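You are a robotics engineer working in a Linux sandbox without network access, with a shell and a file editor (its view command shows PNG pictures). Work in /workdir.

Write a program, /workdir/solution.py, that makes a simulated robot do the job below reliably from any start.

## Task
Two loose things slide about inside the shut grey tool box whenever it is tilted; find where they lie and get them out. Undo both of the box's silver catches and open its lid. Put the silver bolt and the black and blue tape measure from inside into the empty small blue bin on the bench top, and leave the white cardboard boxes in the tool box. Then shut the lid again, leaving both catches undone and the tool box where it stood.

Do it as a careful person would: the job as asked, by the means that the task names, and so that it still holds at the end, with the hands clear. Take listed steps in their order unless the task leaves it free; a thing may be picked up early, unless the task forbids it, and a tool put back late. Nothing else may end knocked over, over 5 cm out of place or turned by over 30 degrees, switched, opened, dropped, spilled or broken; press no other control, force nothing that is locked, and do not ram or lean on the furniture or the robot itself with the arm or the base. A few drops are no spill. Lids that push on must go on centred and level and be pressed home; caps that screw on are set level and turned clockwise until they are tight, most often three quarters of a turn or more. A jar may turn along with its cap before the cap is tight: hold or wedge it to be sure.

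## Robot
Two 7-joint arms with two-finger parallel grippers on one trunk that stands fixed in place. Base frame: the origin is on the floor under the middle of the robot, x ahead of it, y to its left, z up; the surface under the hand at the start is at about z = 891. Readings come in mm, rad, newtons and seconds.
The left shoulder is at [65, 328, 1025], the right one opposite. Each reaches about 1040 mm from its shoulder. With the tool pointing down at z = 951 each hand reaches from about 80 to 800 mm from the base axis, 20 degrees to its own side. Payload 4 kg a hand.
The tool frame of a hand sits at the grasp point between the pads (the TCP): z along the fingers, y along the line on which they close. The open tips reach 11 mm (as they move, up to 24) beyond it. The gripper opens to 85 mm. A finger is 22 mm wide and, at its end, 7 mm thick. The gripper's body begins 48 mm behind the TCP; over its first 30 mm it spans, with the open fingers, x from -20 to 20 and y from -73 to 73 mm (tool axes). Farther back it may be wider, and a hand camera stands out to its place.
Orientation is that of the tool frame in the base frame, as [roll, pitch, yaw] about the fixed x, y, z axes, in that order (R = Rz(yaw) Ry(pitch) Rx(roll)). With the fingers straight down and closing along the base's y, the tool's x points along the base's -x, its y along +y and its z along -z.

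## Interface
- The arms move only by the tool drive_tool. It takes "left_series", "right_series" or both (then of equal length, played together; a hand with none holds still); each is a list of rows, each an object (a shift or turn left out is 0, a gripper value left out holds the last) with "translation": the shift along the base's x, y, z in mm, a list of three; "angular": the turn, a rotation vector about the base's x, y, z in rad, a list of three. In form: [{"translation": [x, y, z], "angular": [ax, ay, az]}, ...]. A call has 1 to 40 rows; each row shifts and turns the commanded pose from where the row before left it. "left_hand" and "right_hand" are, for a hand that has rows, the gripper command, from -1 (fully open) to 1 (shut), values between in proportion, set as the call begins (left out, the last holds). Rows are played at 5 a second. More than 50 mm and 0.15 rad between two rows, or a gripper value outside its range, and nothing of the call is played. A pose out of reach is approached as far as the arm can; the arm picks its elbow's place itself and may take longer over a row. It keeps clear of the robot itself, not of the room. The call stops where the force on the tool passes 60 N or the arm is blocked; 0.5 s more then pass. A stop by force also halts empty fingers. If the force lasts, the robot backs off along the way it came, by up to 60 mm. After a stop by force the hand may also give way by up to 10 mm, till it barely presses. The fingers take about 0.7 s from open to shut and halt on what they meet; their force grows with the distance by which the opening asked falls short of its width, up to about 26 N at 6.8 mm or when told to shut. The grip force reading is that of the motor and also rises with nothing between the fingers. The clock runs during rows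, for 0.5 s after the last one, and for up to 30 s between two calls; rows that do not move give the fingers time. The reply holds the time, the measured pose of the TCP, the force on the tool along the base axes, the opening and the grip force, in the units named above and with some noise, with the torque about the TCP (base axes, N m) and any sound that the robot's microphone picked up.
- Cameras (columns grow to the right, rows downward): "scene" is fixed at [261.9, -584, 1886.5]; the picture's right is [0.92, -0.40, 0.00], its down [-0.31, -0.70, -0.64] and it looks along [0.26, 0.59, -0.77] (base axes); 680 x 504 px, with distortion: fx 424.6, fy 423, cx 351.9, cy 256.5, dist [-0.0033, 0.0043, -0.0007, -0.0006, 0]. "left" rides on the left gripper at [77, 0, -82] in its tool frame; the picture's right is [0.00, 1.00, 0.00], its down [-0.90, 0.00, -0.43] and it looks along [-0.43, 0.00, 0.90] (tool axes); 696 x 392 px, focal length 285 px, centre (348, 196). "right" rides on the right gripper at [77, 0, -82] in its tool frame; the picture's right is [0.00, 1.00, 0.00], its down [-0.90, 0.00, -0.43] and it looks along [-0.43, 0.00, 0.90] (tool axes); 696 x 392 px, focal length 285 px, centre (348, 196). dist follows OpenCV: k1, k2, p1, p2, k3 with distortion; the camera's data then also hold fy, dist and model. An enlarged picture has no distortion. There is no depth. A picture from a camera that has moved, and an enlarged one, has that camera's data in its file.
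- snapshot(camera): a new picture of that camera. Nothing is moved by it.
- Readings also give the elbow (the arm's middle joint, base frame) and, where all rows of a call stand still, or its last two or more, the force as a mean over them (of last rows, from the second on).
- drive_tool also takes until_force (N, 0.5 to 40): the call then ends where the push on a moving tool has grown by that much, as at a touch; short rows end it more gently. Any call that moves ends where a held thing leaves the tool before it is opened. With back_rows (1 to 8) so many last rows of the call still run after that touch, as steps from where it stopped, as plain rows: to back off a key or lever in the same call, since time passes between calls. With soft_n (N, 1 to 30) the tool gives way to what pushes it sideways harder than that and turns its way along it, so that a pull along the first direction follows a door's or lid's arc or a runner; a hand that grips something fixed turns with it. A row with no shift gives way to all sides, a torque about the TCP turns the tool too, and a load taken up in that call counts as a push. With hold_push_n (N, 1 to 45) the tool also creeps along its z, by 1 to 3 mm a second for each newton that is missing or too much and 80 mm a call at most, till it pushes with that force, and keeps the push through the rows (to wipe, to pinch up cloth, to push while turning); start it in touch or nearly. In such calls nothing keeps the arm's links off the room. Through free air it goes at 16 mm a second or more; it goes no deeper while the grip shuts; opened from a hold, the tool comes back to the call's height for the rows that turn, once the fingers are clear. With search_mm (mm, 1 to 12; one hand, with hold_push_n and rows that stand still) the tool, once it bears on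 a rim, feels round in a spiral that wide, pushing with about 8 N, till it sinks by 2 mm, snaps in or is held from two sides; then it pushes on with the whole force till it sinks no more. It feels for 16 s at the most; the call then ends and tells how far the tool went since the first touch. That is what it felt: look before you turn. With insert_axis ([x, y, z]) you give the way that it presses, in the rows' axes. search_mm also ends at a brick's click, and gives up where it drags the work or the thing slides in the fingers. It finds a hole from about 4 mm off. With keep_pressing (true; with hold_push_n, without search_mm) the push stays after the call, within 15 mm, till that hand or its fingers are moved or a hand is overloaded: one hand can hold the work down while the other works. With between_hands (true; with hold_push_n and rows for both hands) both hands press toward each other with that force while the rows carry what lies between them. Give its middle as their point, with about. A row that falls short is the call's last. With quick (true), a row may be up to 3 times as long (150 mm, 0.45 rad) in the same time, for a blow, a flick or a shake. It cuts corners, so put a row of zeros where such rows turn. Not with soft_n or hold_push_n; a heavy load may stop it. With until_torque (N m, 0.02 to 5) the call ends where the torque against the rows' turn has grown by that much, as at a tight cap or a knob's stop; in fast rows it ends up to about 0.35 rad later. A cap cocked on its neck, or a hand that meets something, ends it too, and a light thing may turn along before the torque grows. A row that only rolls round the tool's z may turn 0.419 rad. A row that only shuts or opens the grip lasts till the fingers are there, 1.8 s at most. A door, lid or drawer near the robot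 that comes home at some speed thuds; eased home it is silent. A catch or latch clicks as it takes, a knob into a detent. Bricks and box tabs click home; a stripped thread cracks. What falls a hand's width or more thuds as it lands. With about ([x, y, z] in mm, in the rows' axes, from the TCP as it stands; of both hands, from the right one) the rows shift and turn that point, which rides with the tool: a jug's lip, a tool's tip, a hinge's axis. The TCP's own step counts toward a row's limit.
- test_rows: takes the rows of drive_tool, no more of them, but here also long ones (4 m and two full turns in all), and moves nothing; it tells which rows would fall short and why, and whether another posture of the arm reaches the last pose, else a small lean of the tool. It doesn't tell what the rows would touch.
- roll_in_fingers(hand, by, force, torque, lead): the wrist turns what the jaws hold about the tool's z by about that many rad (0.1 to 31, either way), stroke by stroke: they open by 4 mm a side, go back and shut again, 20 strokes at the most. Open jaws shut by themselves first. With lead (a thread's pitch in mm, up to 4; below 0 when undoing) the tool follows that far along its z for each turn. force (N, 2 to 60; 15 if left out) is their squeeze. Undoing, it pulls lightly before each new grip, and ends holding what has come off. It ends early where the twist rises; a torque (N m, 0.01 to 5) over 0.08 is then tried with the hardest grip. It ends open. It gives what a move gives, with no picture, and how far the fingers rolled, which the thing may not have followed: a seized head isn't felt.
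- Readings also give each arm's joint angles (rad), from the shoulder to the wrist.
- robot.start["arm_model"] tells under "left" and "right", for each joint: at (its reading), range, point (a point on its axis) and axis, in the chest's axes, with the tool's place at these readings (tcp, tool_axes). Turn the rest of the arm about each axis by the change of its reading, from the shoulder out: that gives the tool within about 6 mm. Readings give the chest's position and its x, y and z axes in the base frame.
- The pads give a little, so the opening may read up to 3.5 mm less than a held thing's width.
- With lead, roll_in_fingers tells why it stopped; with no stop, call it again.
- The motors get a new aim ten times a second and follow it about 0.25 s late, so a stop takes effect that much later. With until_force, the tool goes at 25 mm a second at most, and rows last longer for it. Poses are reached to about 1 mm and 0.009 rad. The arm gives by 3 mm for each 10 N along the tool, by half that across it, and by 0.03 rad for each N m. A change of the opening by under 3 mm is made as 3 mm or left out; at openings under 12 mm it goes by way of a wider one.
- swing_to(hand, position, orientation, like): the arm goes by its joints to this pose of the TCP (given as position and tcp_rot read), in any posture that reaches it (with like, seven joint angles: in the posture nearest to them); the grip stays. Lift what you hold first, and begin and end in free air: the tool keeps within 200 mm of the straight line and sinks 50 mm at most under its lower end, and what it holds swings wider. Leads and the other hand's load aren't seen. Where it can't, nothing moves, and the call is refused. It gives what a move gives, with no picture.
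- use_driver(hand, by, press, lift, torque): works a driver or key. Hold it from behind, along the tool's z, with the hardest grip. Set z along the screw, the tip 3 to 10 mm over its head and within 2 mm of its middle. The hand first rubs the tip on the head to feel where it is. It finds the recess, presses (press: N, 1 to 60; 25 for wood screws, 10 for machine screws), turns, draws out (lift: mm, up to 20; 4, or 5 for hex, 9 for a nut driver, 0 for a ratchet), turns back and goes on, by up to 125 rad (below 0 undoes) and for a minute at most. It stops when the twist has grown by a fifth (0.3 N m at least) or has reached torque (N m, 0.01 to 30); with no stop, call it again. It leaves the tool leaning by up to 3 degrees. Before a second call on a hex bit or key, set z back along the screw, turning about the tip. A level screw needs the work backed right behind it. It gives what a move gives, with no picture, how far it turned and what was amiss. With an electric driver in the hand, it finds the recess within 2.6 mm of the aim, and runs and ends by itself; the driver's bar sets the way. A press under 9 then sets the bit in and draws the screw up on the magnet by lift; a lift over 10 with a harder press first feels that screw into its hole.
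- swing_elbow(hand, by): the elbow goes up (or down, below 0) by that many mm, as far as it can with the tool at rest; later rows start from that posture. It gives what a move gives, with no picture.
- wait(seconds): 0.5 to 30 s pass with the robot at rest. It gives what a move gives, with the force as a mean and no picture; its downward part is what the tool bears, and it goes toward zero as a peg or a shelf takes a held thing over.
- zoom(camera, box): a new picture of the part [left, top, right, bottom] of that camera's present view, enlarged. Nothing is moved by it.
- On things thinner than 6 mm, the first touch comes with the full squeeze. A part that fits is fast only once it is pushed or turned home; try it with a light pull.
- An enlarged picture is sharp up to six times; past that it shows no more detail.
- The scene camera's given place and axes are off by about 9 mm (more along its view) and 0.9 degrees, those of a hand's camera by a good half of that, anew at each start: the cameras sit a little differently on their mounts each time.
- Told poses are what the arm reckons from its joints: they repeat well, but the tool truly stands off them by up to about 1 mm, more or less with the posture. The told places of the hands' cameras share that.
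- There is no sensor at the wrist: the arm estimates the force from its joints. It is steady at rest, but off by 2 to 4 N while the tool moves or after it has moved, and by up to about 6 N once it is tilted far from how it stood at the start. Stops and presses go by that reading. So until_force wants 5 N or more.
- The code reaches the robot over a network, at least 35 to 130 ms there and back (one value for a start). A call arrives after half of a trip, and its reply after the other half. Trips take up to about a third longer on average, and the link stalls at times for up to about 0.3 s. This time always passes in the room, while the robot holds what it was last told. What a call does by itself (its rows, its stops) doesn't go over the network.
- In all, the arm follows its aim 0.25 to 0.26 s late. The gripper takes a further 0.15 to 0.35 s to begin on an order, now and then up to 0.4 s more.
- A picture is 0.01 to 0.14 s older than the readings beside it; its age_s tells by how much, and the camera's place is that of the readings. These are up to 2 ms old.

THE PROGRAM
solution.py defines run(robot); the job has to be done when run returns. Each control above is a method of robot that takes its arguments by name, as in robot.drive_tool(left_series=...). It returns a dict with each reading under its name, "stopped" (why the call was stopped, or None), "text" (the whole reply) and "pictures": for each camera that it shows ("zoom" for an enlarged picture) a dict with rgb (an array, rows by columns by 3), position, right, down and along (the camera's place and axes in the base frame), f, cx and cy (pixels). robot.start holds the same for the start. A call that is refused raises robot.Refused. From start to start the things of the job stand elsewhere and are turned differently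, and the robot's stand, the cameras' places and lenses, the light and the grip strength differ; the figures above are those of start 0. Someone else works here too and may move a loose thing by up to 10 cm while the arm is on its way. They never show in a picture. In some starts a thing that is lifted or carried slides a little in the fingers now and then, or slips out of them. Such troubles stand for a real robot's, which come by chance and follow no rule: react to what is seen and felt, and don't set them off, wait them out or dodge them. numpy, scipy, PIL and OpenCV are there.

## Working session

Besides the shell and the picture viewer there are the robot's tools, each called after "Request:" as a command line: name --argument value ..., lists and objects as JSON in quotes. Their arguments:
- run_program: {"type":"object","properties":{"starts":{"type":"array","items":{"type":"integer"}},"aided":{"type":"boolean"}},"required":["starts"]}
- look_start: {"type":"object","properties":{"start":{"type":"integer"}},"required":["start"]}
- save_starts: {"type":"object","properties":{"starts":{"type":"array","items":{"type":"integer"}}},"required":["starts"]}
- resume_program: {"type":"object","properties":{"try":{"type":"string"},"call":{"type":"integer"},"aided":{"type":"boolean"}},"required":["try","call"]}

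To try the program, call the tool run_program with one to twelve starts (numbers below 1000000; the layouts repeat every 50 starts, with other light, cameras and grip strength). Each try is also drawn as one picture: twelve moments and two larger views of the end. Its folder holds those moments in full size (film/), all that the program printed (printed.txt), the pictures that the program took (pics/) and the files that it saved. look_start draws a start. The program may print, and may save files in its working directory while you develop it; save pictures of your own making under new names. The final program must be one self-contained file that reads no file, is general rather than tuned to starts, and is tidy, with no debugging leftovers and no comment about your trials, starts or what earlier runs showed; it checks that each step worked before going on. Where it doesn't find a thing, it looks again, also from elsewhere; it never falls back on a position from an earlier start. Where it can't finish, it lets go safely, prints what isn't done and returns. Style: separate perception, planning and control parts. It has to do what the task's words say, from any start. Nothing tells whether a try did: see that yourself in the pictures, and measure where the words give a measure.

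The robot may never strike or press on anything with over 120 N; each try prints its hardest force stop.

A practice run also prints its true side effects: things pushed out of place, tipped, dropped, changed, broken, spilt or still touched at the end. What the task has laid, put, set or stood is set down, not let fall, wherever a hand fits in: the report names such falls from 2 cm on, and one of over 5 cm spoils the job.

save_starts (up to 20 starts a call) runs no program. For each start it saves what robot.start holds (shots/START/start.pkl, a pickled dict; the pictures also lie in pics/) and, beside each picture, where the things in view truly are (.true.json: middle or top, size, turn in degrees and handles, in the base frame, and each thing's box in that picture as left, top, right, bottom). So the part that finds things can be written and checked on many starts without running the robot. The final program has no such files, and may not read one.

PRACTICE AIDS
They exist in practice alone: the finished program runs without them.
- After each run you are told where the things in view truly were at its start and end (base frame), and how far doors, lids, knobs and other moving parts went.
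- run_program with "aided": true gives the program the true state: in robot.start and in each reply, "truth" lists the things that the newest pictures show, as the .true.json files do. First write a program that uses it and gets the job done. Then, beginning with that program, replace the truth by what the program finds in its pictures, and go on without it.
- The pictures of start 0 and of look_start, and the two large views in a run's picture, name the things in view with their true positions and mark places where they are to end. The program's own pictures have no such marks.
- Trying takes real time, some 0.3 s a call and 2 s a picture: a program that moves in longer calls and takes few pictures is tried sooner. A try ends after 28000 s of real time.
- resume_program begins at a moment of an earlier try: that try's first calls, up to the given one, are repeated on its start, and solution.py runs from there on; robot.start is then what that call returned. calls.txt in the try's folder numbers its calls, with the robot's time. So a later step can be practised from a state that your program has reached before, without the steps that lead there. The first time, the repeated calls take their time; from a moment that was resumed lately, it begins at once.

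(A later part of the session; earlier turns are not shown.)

Request:
run_program --starts '[654,668,675,640,661,665]' --aided true

```text
start 654: the program ran to its end; ended at 273 s after 135 calls; force stops 0; side effects: none; picture: runs/032_start654/film.png
truly, at the start (base frame, mm): left tool box catch middle [484.0, 310.0, 1009.0], turned to 0.0 degrees (shut 0.0, open 80.0); right tool box catch middle [484.0, 90.0, 1009.0], turned to 0.0 degrees (shut 0.0, open 80.0); tool box lid middle [598.0, 200.0, 1057.0], turned to -0.0 degrees (shut 0.0, open 105.0); small storage bin middle [423.0, -210.0, 966.0], turned -13.0 degrees; tool box middle [603.0, 200.0, 954.0], turned -90.0 degrees
truly, at the end (base frame, mm): left tool box catch middle [469.0, 310.0, 979.0], turned to 80.0 degrees (shut 0.0, open 80.0); right tool box catch middle [469.0, 90.0, 979.0], turned to 80.0 degrees (shut 0.0, open 80.0); tool box lid middle [776.0, 200.0, 1110.0], turned to 105.0 degrees (shut 0.0, open 105.0); bolt middle [436.0, -156.0, 901.0], turned -98.0 degrees; small storage bin middle [423.0, -210.0, 966.0], turned -13.0 degrees; tape measure middle [599.0, 242.0, 928.0], turned -90.0 degrees
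truly, parts that move: left tool box catch turns from 0 (shut) to 80 (open) degrees: 0 at the start, 0 to 80 on the way, 80 at the end; right tool box catch turns from 0 (shut) to 80 (open) degrees: 0 at the start, 0 to 80 on the way, 80 at the end; tool box lid turns from 0 (shut) to 105 (open) degrees: -0 at the start, -0 to 105 on the way, 105 at the end
While trying to put the bolt into the bin: the bolt slipped out of the fingers.
While trying to put the bolt into the bin: there is no clear way for the left hand.
All steps are done. The tool box stands 1 mm and 0 degrees from where it stood.

start 668: the program ran to its end; ended at 230 s after 119 calls; force stops 0; side effects: none; picture: runs/032_start668/film.png
truly, at the start (base frame, mm): left tool box catch middle [484.0, 310.0, 1009.0], turned to 0.0 degrees (shut 0.0, open 80.0); right tool box catch middle [484.0, 90.0, 1009.0], turned to 0.0 degrees (shut 0.0, open 80.0); tool box lid middle [598.0, 200.0, 1057.0], turned to -0.0 degrees (shut 0.0, open 105.0); small storage bin middle [416.0, -224.0, 966.0], turned 174.0 degrees; tool box middle [603.0, 200.0, 954.0], turned -90.0 degrees
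truly, at the end (base frame, mm): left tool box catch middle [469.0, 310.0, 979.0], turned to 80.0 degrees (shut 0.0, open 80.0); right tool box catch middle [469.0, 90.0, 979.0], turned to 80.0 degrees (shut 0.0, open 80.0); tool box lid middle [775.0, 200.0, 1110.0], turned to 105.0 degrees (shut 0.0, open 105.0); bolt middle [421.0, -178.0, 904.0], turned -97.0 degrees; small storage bin middle [416.0, -224.0, 966.0], turned 174.0 degrees; tape measure middle [599.0, 242.0, 928.0], turned -90.0 degrees
truly, parts that move: left tool box catch turns from 0 (shut) to 80 (open) degrees: 0 at the start, 0 to 80 on the way, 80 at the end; right tool box catch turns from 0 (shut) to 80 (open) degrees: 0 at the start, 0 to 80 on the way, 80 at the end; tool box lid turns from 0 (shut) to 105 (open) degrees: -0 at the start, -0 to 105 on the way, 105 at the end
While trying to put the bolt into the bin: there is no clear way for the left hand.
All steps are done. The tool box stands 1 mm and 0 degrees from where it stood.

start 675: the program ran to its end; ended at 225 s after 118 calls; force stops 0; side effects: none; picture: runs/032_start675/film.png
truly, at the start (base frame, mm): left tool box catch middle [484.0, 310.0, 1009.0], turned to 0.0 degrees (shut 0.0, open 80.0); right tool box catch middle [484.0, 90.0, 1009.0], turned to 0.0 degrees (shut 0.0, open 80.0); tool box lid middle [598.0, 200.0, 1057.0], turned to -0.0 degrees (shut 0.0, open 105.0); small storage bin middle [430.0, -245.0, 966.0], turned -8.0 degrees; tool box middle [603.0, 200.0, 954.0], turned -90.0 degrees
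truly, at the end (base frame, mm): left tool box catch middle [469.0, 310.0, 979.0], turned to 80.0 degrees (shut 0.0, open 80.0); right tool box catch middle [469.0, 90.0, 979.0], turned to 80.0 degrees (shut 0.0, open 80.0); tool box lid middle [776.0, 200.0, 1110.0], turned to 105.0 degrees (shut 0.0, open 105.0); bolt middle [441.0, -200.0, 904.0], turned -99.0 degrees; small storage bin middle [434.0, -246.0, 966.0], turned -8.0 degrees; tape measure middle [599.0, 242.0, 928.0], turned -90.0 degrees
truly, parts that move: left tool box catch turns from 0 (shut) to 80 (open) degrees: 0 at the start, 0 to 80 on the way, 80 at the end; right tool box catch turns from 0 (shut) to 80 (open) degrees: 0 at the start, 0 to 80 on the way, 80 at the end; tool box lid turns from 0 (shut) to 105 (open) degrees: -0 at the start, -0 to 105 on the way, 105 at the end
While trying to put the bolt into the bin: there is no clear way for the left hand.
All steps are done. The tool box stands 1 mm and 0 degrees from where it stood.

start 640: the program ran to its end; ended at 226 s after 118 calls; force stops 0; side effects: none; picture: runs/032_start640/film.png
truly, at the start (base frame, mm): left tool box catch middle [484.0, 260.0, 1009.0], turned to 0.0 degrees (shut 0.0, open 80.0); right tool box catch middle [484.0, 40.0, 1009.0], turned to 0.0 degrees (shut 0.0, open 80.0); tool box lid middle [598.0, 150.0, 1057.0], turned to -0.0 degrees (shut 0.0, open 105.0); small storage bin middle [431.0, -249.0, 966.0], turned -176.0 degrees; tool box middle [603.0, 150.0, 954.0], turned -90.0 degrees
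truly, at the end (base frame, mm): left tool box catch middle [469.0, 259.0, 979.0], turned to 80.0 degrees (shut 0.0, open 80.0); right tool box catch middle [469.0, 39.0, 979.0], turned to 80.0 degrees (shut 0.0, open 80.0); tool box lid middle [776.0, 150.0, 1110.0], turned to 105.0 degrees (shut 0.0, open 105.0); bolt middle [426.0, -200.0, 904.0], turned -87.0 degrees; small storage bin middle [431.0, -249.0, 966.0], turned -176.0 degrees; tape measure middle [599.0, 191.0, 928.0], turned -90.0 degrees
truly, parts that move: left tool box catch turns from 0 (shut) to 80 (open) degrees: 0 at the start, 0 to 80 on the way, 80 at the end; right tool box catch turns from 0 (shut) to 80 (open) degrees: 0 at the start, 0 to 80 on the way, 80 at the end; tool box lid turns from 0 (shut) to 105 (open) degrees: -0 at the start, -0 to 105 on the way, 105 at the end
While trying to put the bolt into the bin: there is no clear way for the left hand.
All steps are done. The tool box stands 3 mm and 0 degrees from where it stood.

start 661: the program ran to its end; ended at 790 s after 350 calls; force stops 0; side effects: none; picture: runs/032_start661/film.png
truly, at the start (base frame, mm): left tool box catch middle [484.0, 360.0, 1009.0], turned to 0.0 degrees (shut 0.0, open 80.0); right tool box catch middle [484.0, 140.0, 1009.0], turned to 0.0 degrees (shut 0.0, open 80.0); tool box lid middle [598.0, 250.0, 1057.0], turned to -0.0 degrees (shut 0.0, open 105.0); small storage bin middle [406.0, -334.0, 966.0], turned -22.0 degrees
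truly, at the end (base frame, mm): left tool box catch middle [469.0, 360.0, 979.0], turned to 80.0 degrees (shut 0.0, open 80.0); right tool box catch middle [469.0, 140.0, 979.0], turned to 80.0 degrees (shut 0.0, open 80.0); tool box lid middle [776.0, 250.0, 1110.0], turned to 105.0 degrees (shut 0.0, open 105.0); bolt middle [447.0, -215.0, 899.0], turned -19.0 degrees; small storage bin middle [402.0, -348.0, 966.0], turned -22.0 degrees; tape measure middle [600.0, 292.0, 928.0], turned -90.0 degrees
truly, parts that move: left tool box catch turns from 0 (shut) to 80 (open) degrees: 0 at the start, 0 to 80 on the way, 80 at the end; right tool box catch turns from 0 (shut) to 80 (open) degrees: 0 at the start, 0 to 80 on the way, 80 at the end; tool box lid turns from 0 (shut) to 105 (open) degrees: -0 at the start, -0 to 105 on the way, 105 at the end
While trying to put the bolt into the bin: injected push of the bolt.
While trying to put the bolt into the bin: the bolt is not where it was.
While trying to put the bolt into the bin: the bolt is not where it was.
While trying to put the bolt into the bin: the bolt is not where it was.
While trying to put the bolt into the bin: the bolt is not where it was.
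While trying to put the bolt into the bin: the bolt is not where it was.
While trying to put the bolt into the bin: the bolt is not where it was.
While trying to put the bolt into the bin: the bolt is not where it was.
While trying to put the bolt into the bin: the bolt is not where it was.
While trying to put the bolt into the bin: the bolt is not where it was.
Stopped: the bolt is not where it was. Not done: put the bolt into the bin.

start 665: the program ran to its end; ended at 247 s after 121 calls; force stops 0; side effects: none; picture: runs/032_start665/film.png
truly, at the start (base frame, mm): left tool box catch middle [534.0, 360.0, 1009.0], turned to 0.0 degrees (shut 0.0, open 80.0); right tool box catch middle [534.0, 140.0, 1009.0], turned to 0.0 degrees (shut 0.0, open 80.0); tool box lid middle [648.0, 250.0, 1057.0], turned to -0.0 degrees (shut 0.0, open 105.0); small storage bin middle [448.0, -269.0, 966.0], turned -16.0 degrees; tool box middle [653.0, 250.0, 954.0], turned -90.0 degrees
truly, at the end (base frame, mm): left tool box catch middle [519.0, 360.0, 979.0], turned to 80.0 degrees (shut 0.0, open 80.0); right tool box catch middle [519.0, 140.0, 979.0], turned to 80.0 degrees (shut 0.0, open 80.0); tool box lid middle [826.0, 250.0, 1110.0], turned to 105.0 degrees (shut 0.0, open 105.0); bolt middle [461.0, -218.0, 904.0], turned -107.0 degrees; small storage bin middle [446.0, -268.0, 966.0], turned -16.0 degrees; tape measure middle [649.0, 292.0, 928.0], turned -90.0 degrees
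truly, parts that move: left tool box catch turns from 0 (shut) to 80 (open) degrees: 0 at the start, 0 to 80 on the way, 80 at the end; right tool box catch turns from 0 (shut) to 80 (open) degrees: 0 at the start, 0 to 80 on the way, 80 at the end; tool box lid turns from 0 (shut) to 105 (open) degrees: -0 at the start, -0 to 105 on the way, 105 at the end
While trying to put the bolt into the bin: the left hand did not get to where it was sent.
All steps are done. The tool box stands 1 mm and 0 degrees from where it stood.
```

```bash
cd /workdir && ls runs | tail -20 && grep -n drag runs/032_start661/log.txt | head; cat src/d_control.py
```

```text
030_start665
030_start670
031_start666
031_start667
031_start668
031_start669
031_start671
031_start672
031_start673
031_start674
031_start675
031_start676
031_start678
031_start679
032_start640
032_start654
032_start661
032_start665
032_start668
032_start675
140:105 carry_out/move/drag/set_gap l t 225.1 [426.4, -120.8, 1069.2] F [-0.9, 0.3, 1.1] gap 0.0 18.2 q [0.81, 0.38, 0.09, 1.42, -0.38, 0.99, -0.44] 
141:107 carry_out/move/drag/travel/follow l t 229.1 [469.5, -140.1, 1128.6] F [-0.3, 1.1, 0.4] gap 0.0 18.8 q [0.58, 0.72, 0.15, 0.78, -0.81, 1.66, -1.58] 
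143:108 carry_out/move/drag/travel/follow l t 235.5 [469.5, -140.5, 985.7] F [-0.4, 1.5, -0.8] gap 0.0 19.3 q [0.6, 0.77, 0.15, 1.14, -0.83, 1.36, -1.3] 
144:109 carry_out/move/drag/follow l t 239.7 [444.1, -185.7, 924.2] F [-0.1, 1.2, 0.1] gap 0.0 18.9 q [0.68, 0.84, 0.12, 1.21, -0.87, 1.2, -1.26] ["stopped in row 4 (left hand): the force on the tool changed by as much as was asked; the commanded pose now lies on the row's line, as far along as the tool got"]
145:110 carry_out/move/drag/follow l t 243.7 [510.6, -131.7, 915.4] F [-4.4, -0.9, 9.1] gap 0.0 18.5 q [0.53, 0.92, 0.13, 1.07, -0.84, 1.33, -1.2] 
146:111 carry_out/move/drag/follow l t 245.0 [537.4, -85.2, 964.8] F [1.6, 0.5, -0.4] gap 0.0 18.4 q [0.46, 0.88, 0.14, 0.99, -0.81, 1.47, -1.24] 
161:123 carry_out/move/drag/set_gap l t 283.6 [430.9, -161.4, 1083.2] F [-0.3, 1.6, 0.5] gap 0.0 18.5 q [0.96, 0.57, 0.19, 0.99, -0.23, 1.36, -1.09] 
162:125 carry_out/move/drag/travel/follow l t 286.4 [467.9, -138.3, 1126.6] F [-1.0, 0.6, -1.9] gap 0.0 18.5 q [0.46, 0.71, -0.11, 0.85, -0.69, 1.56, -0.41] 
164:126 carry_out/move/drag/travel/follow l t 293.0 [467.7, -138.4, 980.1] F [-1.0, 0.9, 0.1] gap 0.0 18.4 q [0.45, 0.79, -0.11, 1.18, -0.73, 1.27, -0.13] 
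165:127 carry_out/move/drag/follow l t 297.1 [441.5, -186.2, 926.6] F [0.0, 0.9, 0.0] gap 0.0 18.3 q [0.53, 0.85, -0.13, 1.24, -0.76, 1.11, -0.1] ["stopped in row 4 (left hand): the force on the tool changed by as much as was asked; the commanded pose now lies on the row's line, as far along as the tool got"]


# ======================================================================================
# Control: the arms
# ======================================================================================

class Trouble(Exception):
    """A step did not work."""


class Impasse(Trouble):
    """A step cannot work as things stand."""


def needed(plan, reason):
    if plan is None:
        raise Trouble(reason)
    return plan


class Arm:
    """One arm with its gripper and camera. It keeps the commanded pose, from which rows count."""

    def __init__(self, robot, hand):
        self.robot, self.hand = robot, hand
        self._read(robot.start)
        self.aim = self.pose
        self.reach = Reach(robot.start, hand)
        self.camera = Camera(robot.start["pictures"][hand], self.pose)
        self.grasp = None

    def _read(self, reply):
        self.pose = shift(*reply[f"{self.hand}_position"])
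        self.pose[:3, :3] = Rotation.from_euler("xyz", reply[f"{self.hand}_tcp_rot"]).as_matrix()
        self.gap = reply[f"{self.hand}_finger_gap"]
        self.elbow_height = reply[f"{self.hand}_elbow"][2]

    def _rows(self, path):
        steps = map(step_between, [self.aim] + path, path)
        return [{"translation": move.tolist(), "angular": rotation.tolist()}
                for move, rotation in steps]

    def _drive(self, path, **options):
        reply = self.robot.drive_tool(**{f"{self.hand}_series": self._rows(path) + [{}]}, **options)
        self._read(reply)
        goal = path[-1] if path else self.aim
        distance, angle = apart(self.pose, goal)
        arrived = not reply["stopped"] and distance < 7 and angle < 3
        self.aim = goal if arrived else self.pose
        return arrived

    def follow(self, path, step=32.0, **options):
        """Moves through the poses; tells whether the tool got to the last one."""
        path = subdivide([self.aim] + path, step, 7.0)
        for first in range(0, len(path), 39):
            arrived = self._drive(path[first:first + 39], **options)
            if self.grasp and not self.holds(self.grasp):
                raise Trouble(f"the {self.grasp.name} slipped out of the fingers")
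            if not arrived:
                return False
        return True

    def is_at(self, pose):
        return is_near(self.aim, pose, 6, 2)

    def can_follow(self, path):
        rows = self._rows(path[::-(len(path) // 40 + 1)][::-1])
        reply = self.robot.test_rows(**{f"{self.hand}_series": rows})
        return f"{self.hand} hand would fall short" not in reply

    def swing(self, pose):
        """Goes to the pose by the joints, into the posture with the elbow up, if it can."""
        angles = Rotation.from_matrix(pose[:3, :3]).as_euler("xyz")
        with suppress(self.robot.Refused):
            self._read(self.robot.swing_to(hand=self.hand, position=place_of(pose).tolist(),
                                           orientation=angles.tolist(),
                                           like=self.reach.posture(pose).tolist()))
            self.aim = self.pose

    def correct_drift(self):
        """In free air, takes the elbow back up to where the plans leave room for it, and the aim
        back to the tool, from which a press may have shifted it."""
        sag = self.reach.elbow(self.pose)[2] - self.elbow_height
        if sag > 10:
            self._read(self.robot.swing_elbow(hand=self.hand, by=float(sag + 20)))
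        note("drift", np.round(apart(self.aim, self.pose), 1))
        if not is_near(self.aim, self.pose, 3, 1):
            self.aim = self.pose

    def set_gap(self, gap):
        self._drive([], **{f"{self.hand}_hand": float(np.clip(1 - 2 * gap / FULL_GAP, -1, 1))})

    def holds(self, grasp):
        return 0.6 * grasp.width < self.gap < grasp.width + 12

    def picture(self):
        return self.robot.snapshot(camera=self.hand)["pictures"][self.hand]

    def look(self):
        load = [self.grasp.load.corners()] if self.grasp else []
        return View(self.picture(), self.camera, hand_hulls(self.gap) + load)


# ======================================================================================
# Control: the job
# ======================================================================================

@dataclass
class Step:
    """A step of the job: how to see whether it is done, how to do it, how often to try, and
    whether it can wait till after the next step if it does not work."""
    name: str
    is_done: Callable
    act: Callable
    tries: int = 4
    can_wait: bool = False


class Job:
    TOUCH = 8.0                              # newtons at which a guarded move ends

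    def __init__(self, robot):
        self.robot = robot
        self.arms = [Arm(robot, hand) for hand in ("left", "right")]
        self.main = self.active = self.arms[0]
        self.world = World()
        self.box_at_first = None
        self.leads = {side: itertools.cycle((0, 4, -4, 15, 28)) for side in ToolBox.CATCH_SIDES}

    def steps(self):
        catches = [Step(f"undo the {side} catch", partial(self.is_undone, side),
                        partial(self.undo_catch, side), tries=6) for side in ToolBox.CATCH_SIDES]
        things = [Step(f"put the {name} into the bin", partial(self.is_in_bin, name),
                       partial(self.move, name), tries=14, can_wait=name == BOLT)
                  for name in (BOLT, TAPE)]
        return [Step("find the tool box and the bin", lambda: self.box_at_first, self.survey, tries=2),
                *catches,
                Step("open the lid", self.is_open, partial(self.swing_lid, ToolBox.LID_OPEN)),
                *things,
                Step("shut the lid", self.is_shut, partial(self.swing_lid, 0.0)),
                *[replace(step, name=f"see that the {side} catch is still undone")
                  for side, step in zip(ToolBox.CATCH_SIDES, catches)]]

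    def carry_out(self, step):
        """Acts until a fresh look shows that the step is done."""
        reason = "it did not take effect"
        for tries_left in range(step.tries, -1, -1):
            try:
                if step.is_done():
                    return
                if tries_left:
                    step.act()
            except (Trouble, self.robot.Refused) as trouble:
                print(f"While trying to {step.name}: {trouble}.")
                self.let_go()
                if isinstance(trouble, Impasse) and str(trouble) == reason:
                    break
                reason = str(trouble)
        raise Trouble(reason)

    # Getting about

    def route(self, arm, goal):
        obstacles = self.world.obstacles(but=arm.grasp and arm.grasp.name)
        return needed(plan_route(arm.reach, arm.aim, goal, laden(arm.gap, arm.grasp), obstacles),
                      f"there is no clear way for the {arm.hand} hand")

    def unwind(self, arm, perch):
        """Takes the hand up to a perch, where the arm has room to get into its usual posture."""
        arm.follow(self.route(arm, perch))
        if arm.pose[2, 3] > perch[2, 3] - 50:
            arm.swing(perch)
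        if not arm.is_at(perch):
            raise Trouble(f"the {arm.hand} hand did not get up and out of the way")

    def travel(self, arm, goal, then=()):
        """Takes the hand to the goal, in a posture from which it can go on as given."""
        if arm.is_at(goal):
            return
        perch = arm.reach.perch_toward(place_of(goal))
        if arm.is_at(arm.reach.parking()):
            arm.swing(perch)
        path = self.route(arm, goal)
        if not arm.can_follow(path + list(then)):
            self.unwind(arm, perch)
            path = self.route(arm, goal)
        aloft, descent = split_at_descent(path)
        if arm.follow(aloft):
            arm.correct_drift()
            if arm.follow(descent, until_force=2 * self.TOUCH) or arm.is_at(goal):
                return
        raise Trouble(f"the {arm.hand} hand did not get to where it was sent")

    def activate(self, arm):
        """Parks the other arm, so that this one has the bench to itself."""
        for other in self.arms:
            if other is not arm and not other.is_at(other.reach.parking()):
                self.unwind(other, other.reach.parking())
        self.active = arm

    def withdraw(self):
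        self.let_go()
        self.travel(self.active, self.active.reach.perch(0))

    # Looking

    def watcher(self, place):
        """The arm to look at a place with: the one at work, unless the place is far from it."""
        return min(self.arms, key=lambda arm: max(800, arm.reach.span_to(place)) - (arm is self.active))

    def look_from(self, arm, pose):
        self.activate(arm)
        self.travel(arm, needed(pose, f"the {arm.hand} hand has no room to look from"))
        return arm.look()

    def look_at(self, arm, target, distance, heading, pitch):
        obstacles = self.world.obstacles()
        return self.look_from(arm, plan_view(arm.reach, target, distance, heading, pitch, obstacles))

    def survey(self):
        """Finds the tool box and the bins from high up, and how the cameras sit on the hands."""
        world = self.world
        pictures = {arm: [arm.picture()] for arm in self.arms}
        for arm in self.arms:
            arm.follow([shift(z=max(0.0, BENCH_TOP + 380 - arm.aim[2, 3])) @ arm.aim])
        for heading in (0, 40, -30):
            for arm in self.arms[::1 if heading >= 0 else -1]:
                for pose in (arm.reach.lookout(heading), arm.reach.perch(heading)):
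                    arm.swing(pose)
                    pictures[arm].append(arm.picture())
            if not all([calibrate(arm.camera, pictures[arm], arm.gap) for arm in self.arms]):
                continue
            views = [View(picture, arm.camera, hand_hulls(arm.gap))
                     for arm in self.arms for picture in pictures[arm][1:]]
            world.box, world.bin, world.crate = (survey_for(kind, views) for kind in (ToolBox, Bin, Crate))
            if world.box and world.bin and world.crate:
                break
        needed(world.box and world.bin, "the pictures do not show both of them")
        self.main = min(self.arms, key=lambda arm: arm.reach.span_to(place_of(world.box.frame)))
        views.append(self.inspect_box())
        for arm in self.arms:
            own = [view for view in views if view.camera is arm.camera]
            fit(world.box if arm is self.main else world.bin, own, NARROW, tuned=arm.camera)
        self.box_at_first = world.box

    def inspect_box(self):
        """Finds the tool box and its lid anew, from the front; returns the view that showed it."""
        box = self.world.box
        target, pitch = ((-90, 0, 130), 38) if box.lid_angle < 60 else ((25, 0, 110), 26)
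        for distance, askew in ((310, 0), (440, 0), (400, -30), (400, 30)):
            view = self.look_at(self.main, apply(box.frame, target), distance,
                                heading_of(box.frame) + askew, pitch)
            found = track(box, view, lid_play=1.0, roaming=True) or track_lid(box, view)
            if found and apart(found.frame, box.frame)[0] < 30:
                self.world.move_vessel("box", found)
                return view
            box = found or box
        raise Trouble("the pictures do not show the tool box")

    def inspect_bin(self, arm):
        """Finds the small bin anew, from above."""
        frame = self.world.bin.frame
        heading = heading_of(frame) + np.copysign(90, frame[:3, 1] @ arm.aim[:3, 0])
        target = apply(frame, (0, 0, Bin.HEIGHT)) + apply(turn(Z, heading), (45, 0, 0))
        for distance, pitch in ((310, 22), (450, 22), (420, 40)):
            view = self.look_at(arm, target, distance, heading, pitch)
            found = track(self.world.bin, view, roaming=True)
            if found:
                return self.world.move_vessel("bin", found)
        raise Trouble("the pictures do not show the bin")

    def take_stock(self):
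        """Looks at what lies in the open tool box."""
        world, view = self.world, self.inspect_box()
        world.cartons = find_cartons(view, world.box)
        world.things = {name: thing for name, thing in world.things.items()
                        if not world.box.holds(place_of(thing.pose))}
        for name in (TAPE, BOLT):
            thing = world.things.get(name) or find_thing(view, world, name, world.box.floor())
            if thing:
                world.things[name] = thing

    def look_for(self, name, arm, place, heading):
        """The thing, if it is near the place; or None. Unless it is just where it was thought
        to be, two looks from different sides have to agree, since a glare can pass for it in one."""
        world, expected = self.world, self.world.things.get(name)
        for _ in range(3):
            pose = plan_close_view(arm.reach, place, heading, world.obstacles(but=name), arm.aim)
            thing = find_thing(self.look_from(arm, pose), world, name, world.area_around(place, 115))
            if not thing:
                break
            if expected and apart(thing.pose, expected.pose)[0] < 15:
                world.things[name] = thing
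                return thing
            expected, place = thing, place_of(thing.pose)
        world.vain_looks[name] += 1
        return None

    def find(self, name):
        """Looks for a thing where it was last, then wherever else it can have got to."""
        world = self.world
        last = world.things.get(name)
        if last is None or world.box.holds(place_of(last.pose)):
            self.take_stock()
            if name in world.things:
                return world.things[name]
        self.inspect_bin(self.watcher(place_of(world.bin.frame)))
        for place in places_to_search(world, place_of(last.pose if last else world.box.frame)):
            arm = self.watcher(place)
            with suppress(Trouble):
                if self.look_for(name, arm, place, heading_of(arm.aim)):
                    return world.things[name]
        raise Impasse(f"the pictures do not show the {name}")

    def is_undone(self, side):
        view = self.inspect_box()
        self.world.catches[side] = catch_angle(self.world.box, side, view)
        return self.world.catches[side] >= 40

    def is_open(self):
        self.inspect_box()
        return self.world.box.lid_angle > 92

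    def is_shut(self):
        self.inspect_box()
        return self.world.box.lid_angle < 1.0

    def is_in_bin(self, name):
        return self.world.bin.holds(place_of(self.find(name).pose))

    # Working the catches and the lid

    def swing_part(self, plan, width, lead):
        """Pinches a part of the box by its sides, leads it along its arc, and lets it go."""
        arm, opening = self.main, min(FULL_GAP, width + 22)
        arc = needed(plan(self.world.box), "it is out of reach")
        arm.set_gap(opening)
        self.travel(arm, backed_off(arc[0]), arc)
        self.world.box = needed(track(self.world.box, arm.look()), "the tool box is not where it was")
        arc = needed(plan(self.world.box), "it is out of reach")
        if apart(backed_off(arc[0]), arm.aim)[0] > 25:
            raise Trouble("the tool box is not where it was")
        try:
            if not arm.follow([backed_off(arc[0]), arc[0]], until_force=self.TOUCH + 2):
                raise Trouble("the fingers met something on their way in")
            arm.set_gap(width - 4.5)
            if abs(arm.gap - width) > 2.4:
                raise Trouble(f"the fingers shut to {arm.gap:.0f} mm instead of {width:.0f}")
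            if not lead(arc):
                raise Trouble("the hand did not get to the end of the arc")
        finally:
            arm.set_gap(opening)
            arm.follow([backed_off(arm.aim)])

    def undo_catch(self, side):
        """After a pinch that failed, the fingers try farther along the arc, or less far."""
        start = self.world.catches[side] + next(self.leads[side])
        self.swing_part(lambda box: plan_catch(self.main.reach, box, side, start),
                        ToolBox.CATCH_WIDTH, self.main.follow)

    def lead_lid(self, arc):
        """Both ends of the arc are taken slowly and end at a resistance, and so is all of it after
        a stop. A lid that does not get to the end is led back, so that it does not fall."""
        def progress():
            return np.argmin([apart(pose, arm.pose)[0] for pose in arc])

        arm = self.main
        if arm.follow(arc[1:3], until_force=20):
            arm.follow(arc[3:-3])
            arm.follow(arc[progress() + 1:], step=2.0, until_force=12)
        if progress() >= max(1, len(arc) - 3):
            return True
        arm.follow(arc[progress()::-1], until_force=20)
        return False

    def swing_lid(self, end):
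        world, arm = self.world, self.main
        try:
            self.swing_part(lambda box: plan_lid(arm.reach, box, end), ToolBox.TAB_WIDTH, self.lead_lid)
            world.box = replace(world.box, lid_angle=end)
        finally:
            if arm.pose[2, 3] > BENCH_TOP + ToolBox.TOP + 45:
                world.box = track_lid(world.box, arm.look()) or world.box

    # Moving the loose things

    def move(self, name):
        """Takes a thing a stage nearer to the bin, after a close look by the arm that is to do it."""
        world, viewpoints = self.world, {}
        while True:
            arms = {arm.reach: arm for arm in sorted(self.arms, key=lambda arm: arm is not self.active)}
            plan = plan_transfer(arms, world, name) or plan_drag(arms, world, name)
            place = place_of(world.things[name].pose)
            arm = arms[plan.reach] if plan else self.watcher(place)
            if arm in viewpoints:
                break
            heading = heading_of(plan.pose if plan else arm.aim)
            needed(self.look_for(name, arm, place, heading), f"the {name} is not where it was")
            viewpoints[arm] = arm.aim
        if plan is None:
            raise Impasse(f"no hand can get at the {name}")
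        self.activate(arm)
        if isinstance(plan, Drag):
            return self.drag(arm, plan)
        self.pick_up(arm, plan.grasp, viewpoints[arm])
        self.set_down(arm, plan.to_bin)

    def drag(self, arm, drag):
        above, *rest = drag.path()
        self.world.misses.append(drag.pose)
        arm.set_gap(0)
        self.travel(arm, above, rest)
        arm.follow([backed_off(drag.pose, -10)], until_force=self.TOUCH - 2)
        if apart(arm.pose, drag.pose)[0] < 15:
            arm.follow([arm.aim] * 4 + [shift(*drag.slide) @ arm.aim], step=8.0,
                       hold_push_n=self.TOUCH, insert_axis=[0, 0, -1])
        arm.follow([arm.reach.eased(backed_off(arm.aim, 75))])

    def pick_up(self, arm, grasp, viewpoint):
        """If the thing cannot be made out from just above, it is looked at again from the viewpoint."""
        world, name = self.world, grasp.name
        arm.set_gap(grasp.opening)
        self.travel(arm, grasp.above, [grasp.pose])
        if not is_still_there(arm.look(), world, name):
            self.travel(arm, viewpoint)
            if not is_still_there(arm.look(), world, name):
                raise Trouble(f"the {name} is not where it was")
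            self.travel(arm, grasp.above, [grasp.pose])
        arm.follow([grasp.pose], until_force=self.TOUCH)
        arrived = apart(arm.pose, grasp.pose)[0] < 5
        if arrived:
            arm.set_gap(0)
        if not (arrived and arm.holds(grasp)):
            world.misses.append(grasp.pose)
            arm.set_gap(grasp.opening)
            arm.follow([grasp.above])
            raise Trouble(f"the fingers did not get hold of the {name}" if arrived else
                          f"the hand met something on its way to the {name}")
        arm.grasp, obstacles = grasp, world.obstacles(but=name)
        path = [plan_lift(arm.reach, grasp, obstacles)]
        if world.box.holds(place_of(world.things[name].pose)):
            path += plan_way_out(arm.reach, world.box, path[0], laden(arm.gap, grasp), obstacles) or []
        arm.follow(path)

    def hover(self, arm, to_bin):
        """Carries the held thing over a free spot in the bin, or else on the bench; returns the
        way down to it."""
        world, name = self.world, arm.grasp.name
        for spots in [spots_in(world.bin)] * to_bin + [spots_between(world)]:
            goal, _ = plan_set_down(arm.reach, arm.grasp, spots, world.obstacles(but=name))
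            if goal is not None:
                way = way_down(arm.reach, goal)
                self.travel(arm, way[0], way[1:])
                return way
        raise Trouble(f"there is no room to set the {name} down")

    def set_down(self, arm, to_bin):
        """Lowers the held thing onto the floor of the bin, or else onto the bench, and frees it."""
        for attempt in range(3):
            way = self.hover(arm, to_bin)
            if to_bin:
                found = attempt == 0 and track(self.world.bin, arm.look(), least=0.75)
                if found:
                    self.world.move_vessel("bin", found)
                else:
                    self.inspect_bin(arm)
                way = self.hover(arm, to_bin)
            arm.follow(way[1:], until_force=self.TOUCH)
            if apart(arm.pose, way[-1])[0] < 15 + 8 * attempt:
                return self.release(arm)
            arm.follow([way[0]])
        raise Trouble(f"the {arm.grasp.name} met something on its way down")

    def release(self, arm):
        """Opens the fingers; the thing is taken to lie under them until it has been seen again."""
        grasp, arm.grasp = arm.grasp, None
        arm.set_gap(release_gap(grasp))
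        held = arm.pose @ grasp.load.pose
        height = self.world.ground(place_of(held)) + grasp.load.half[2]
        lying = planar(*place_of(held)[:2], heading_of(held), height)
        self.world.things[grasp.name] = Block(lying, grasp.load.half)

    def let_go(self):
        """Frees the working hand of what it may hold, without letting it fall."""
        arm = self.active
        with suppress(Trouble):
            if arm.grasp and arm.holds(arm.grasp):
                self.set_down(arm, to_bin=False)
        with suppress(Trouble):
            if arm.grasp and arm.holds(arm.grasp):
                arm.follow([shift(z=BENCH_TOP - arm.aim[2, 3]) @ arm.aim], until_force=self.TOUCH)
        if arm.grasp:
            self.release(arm)


def run(robot):
    job = Job(robot)
    steps = job.steps()
    while steps:
        try:
            job.carry_out(steps[0])
            steps.pop(0)
        except (Trouble, robot.Refused) as trouble:
            if not steps[0].can_wait:
                print(f"Stopped: {trouble}. Not done: {'; '.join(step.name for step in steps)}.")
                break
            steps.insert(1, replace(steps.pop(0), can_wait=False))
    else:
        distance, angle = apart(job.box_at_first.frame, job.world.box.frame)
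        print(f"All steps are done. The tool box stands {distance:.0f} mm and {angle:.0f} degrees "
              "from where it stood.")
    try:
        job.withdraw()
    except (Trouble, robot.Refused) as trouble:
        print(f"Not done: draw the hand back ({trouble}).")
```

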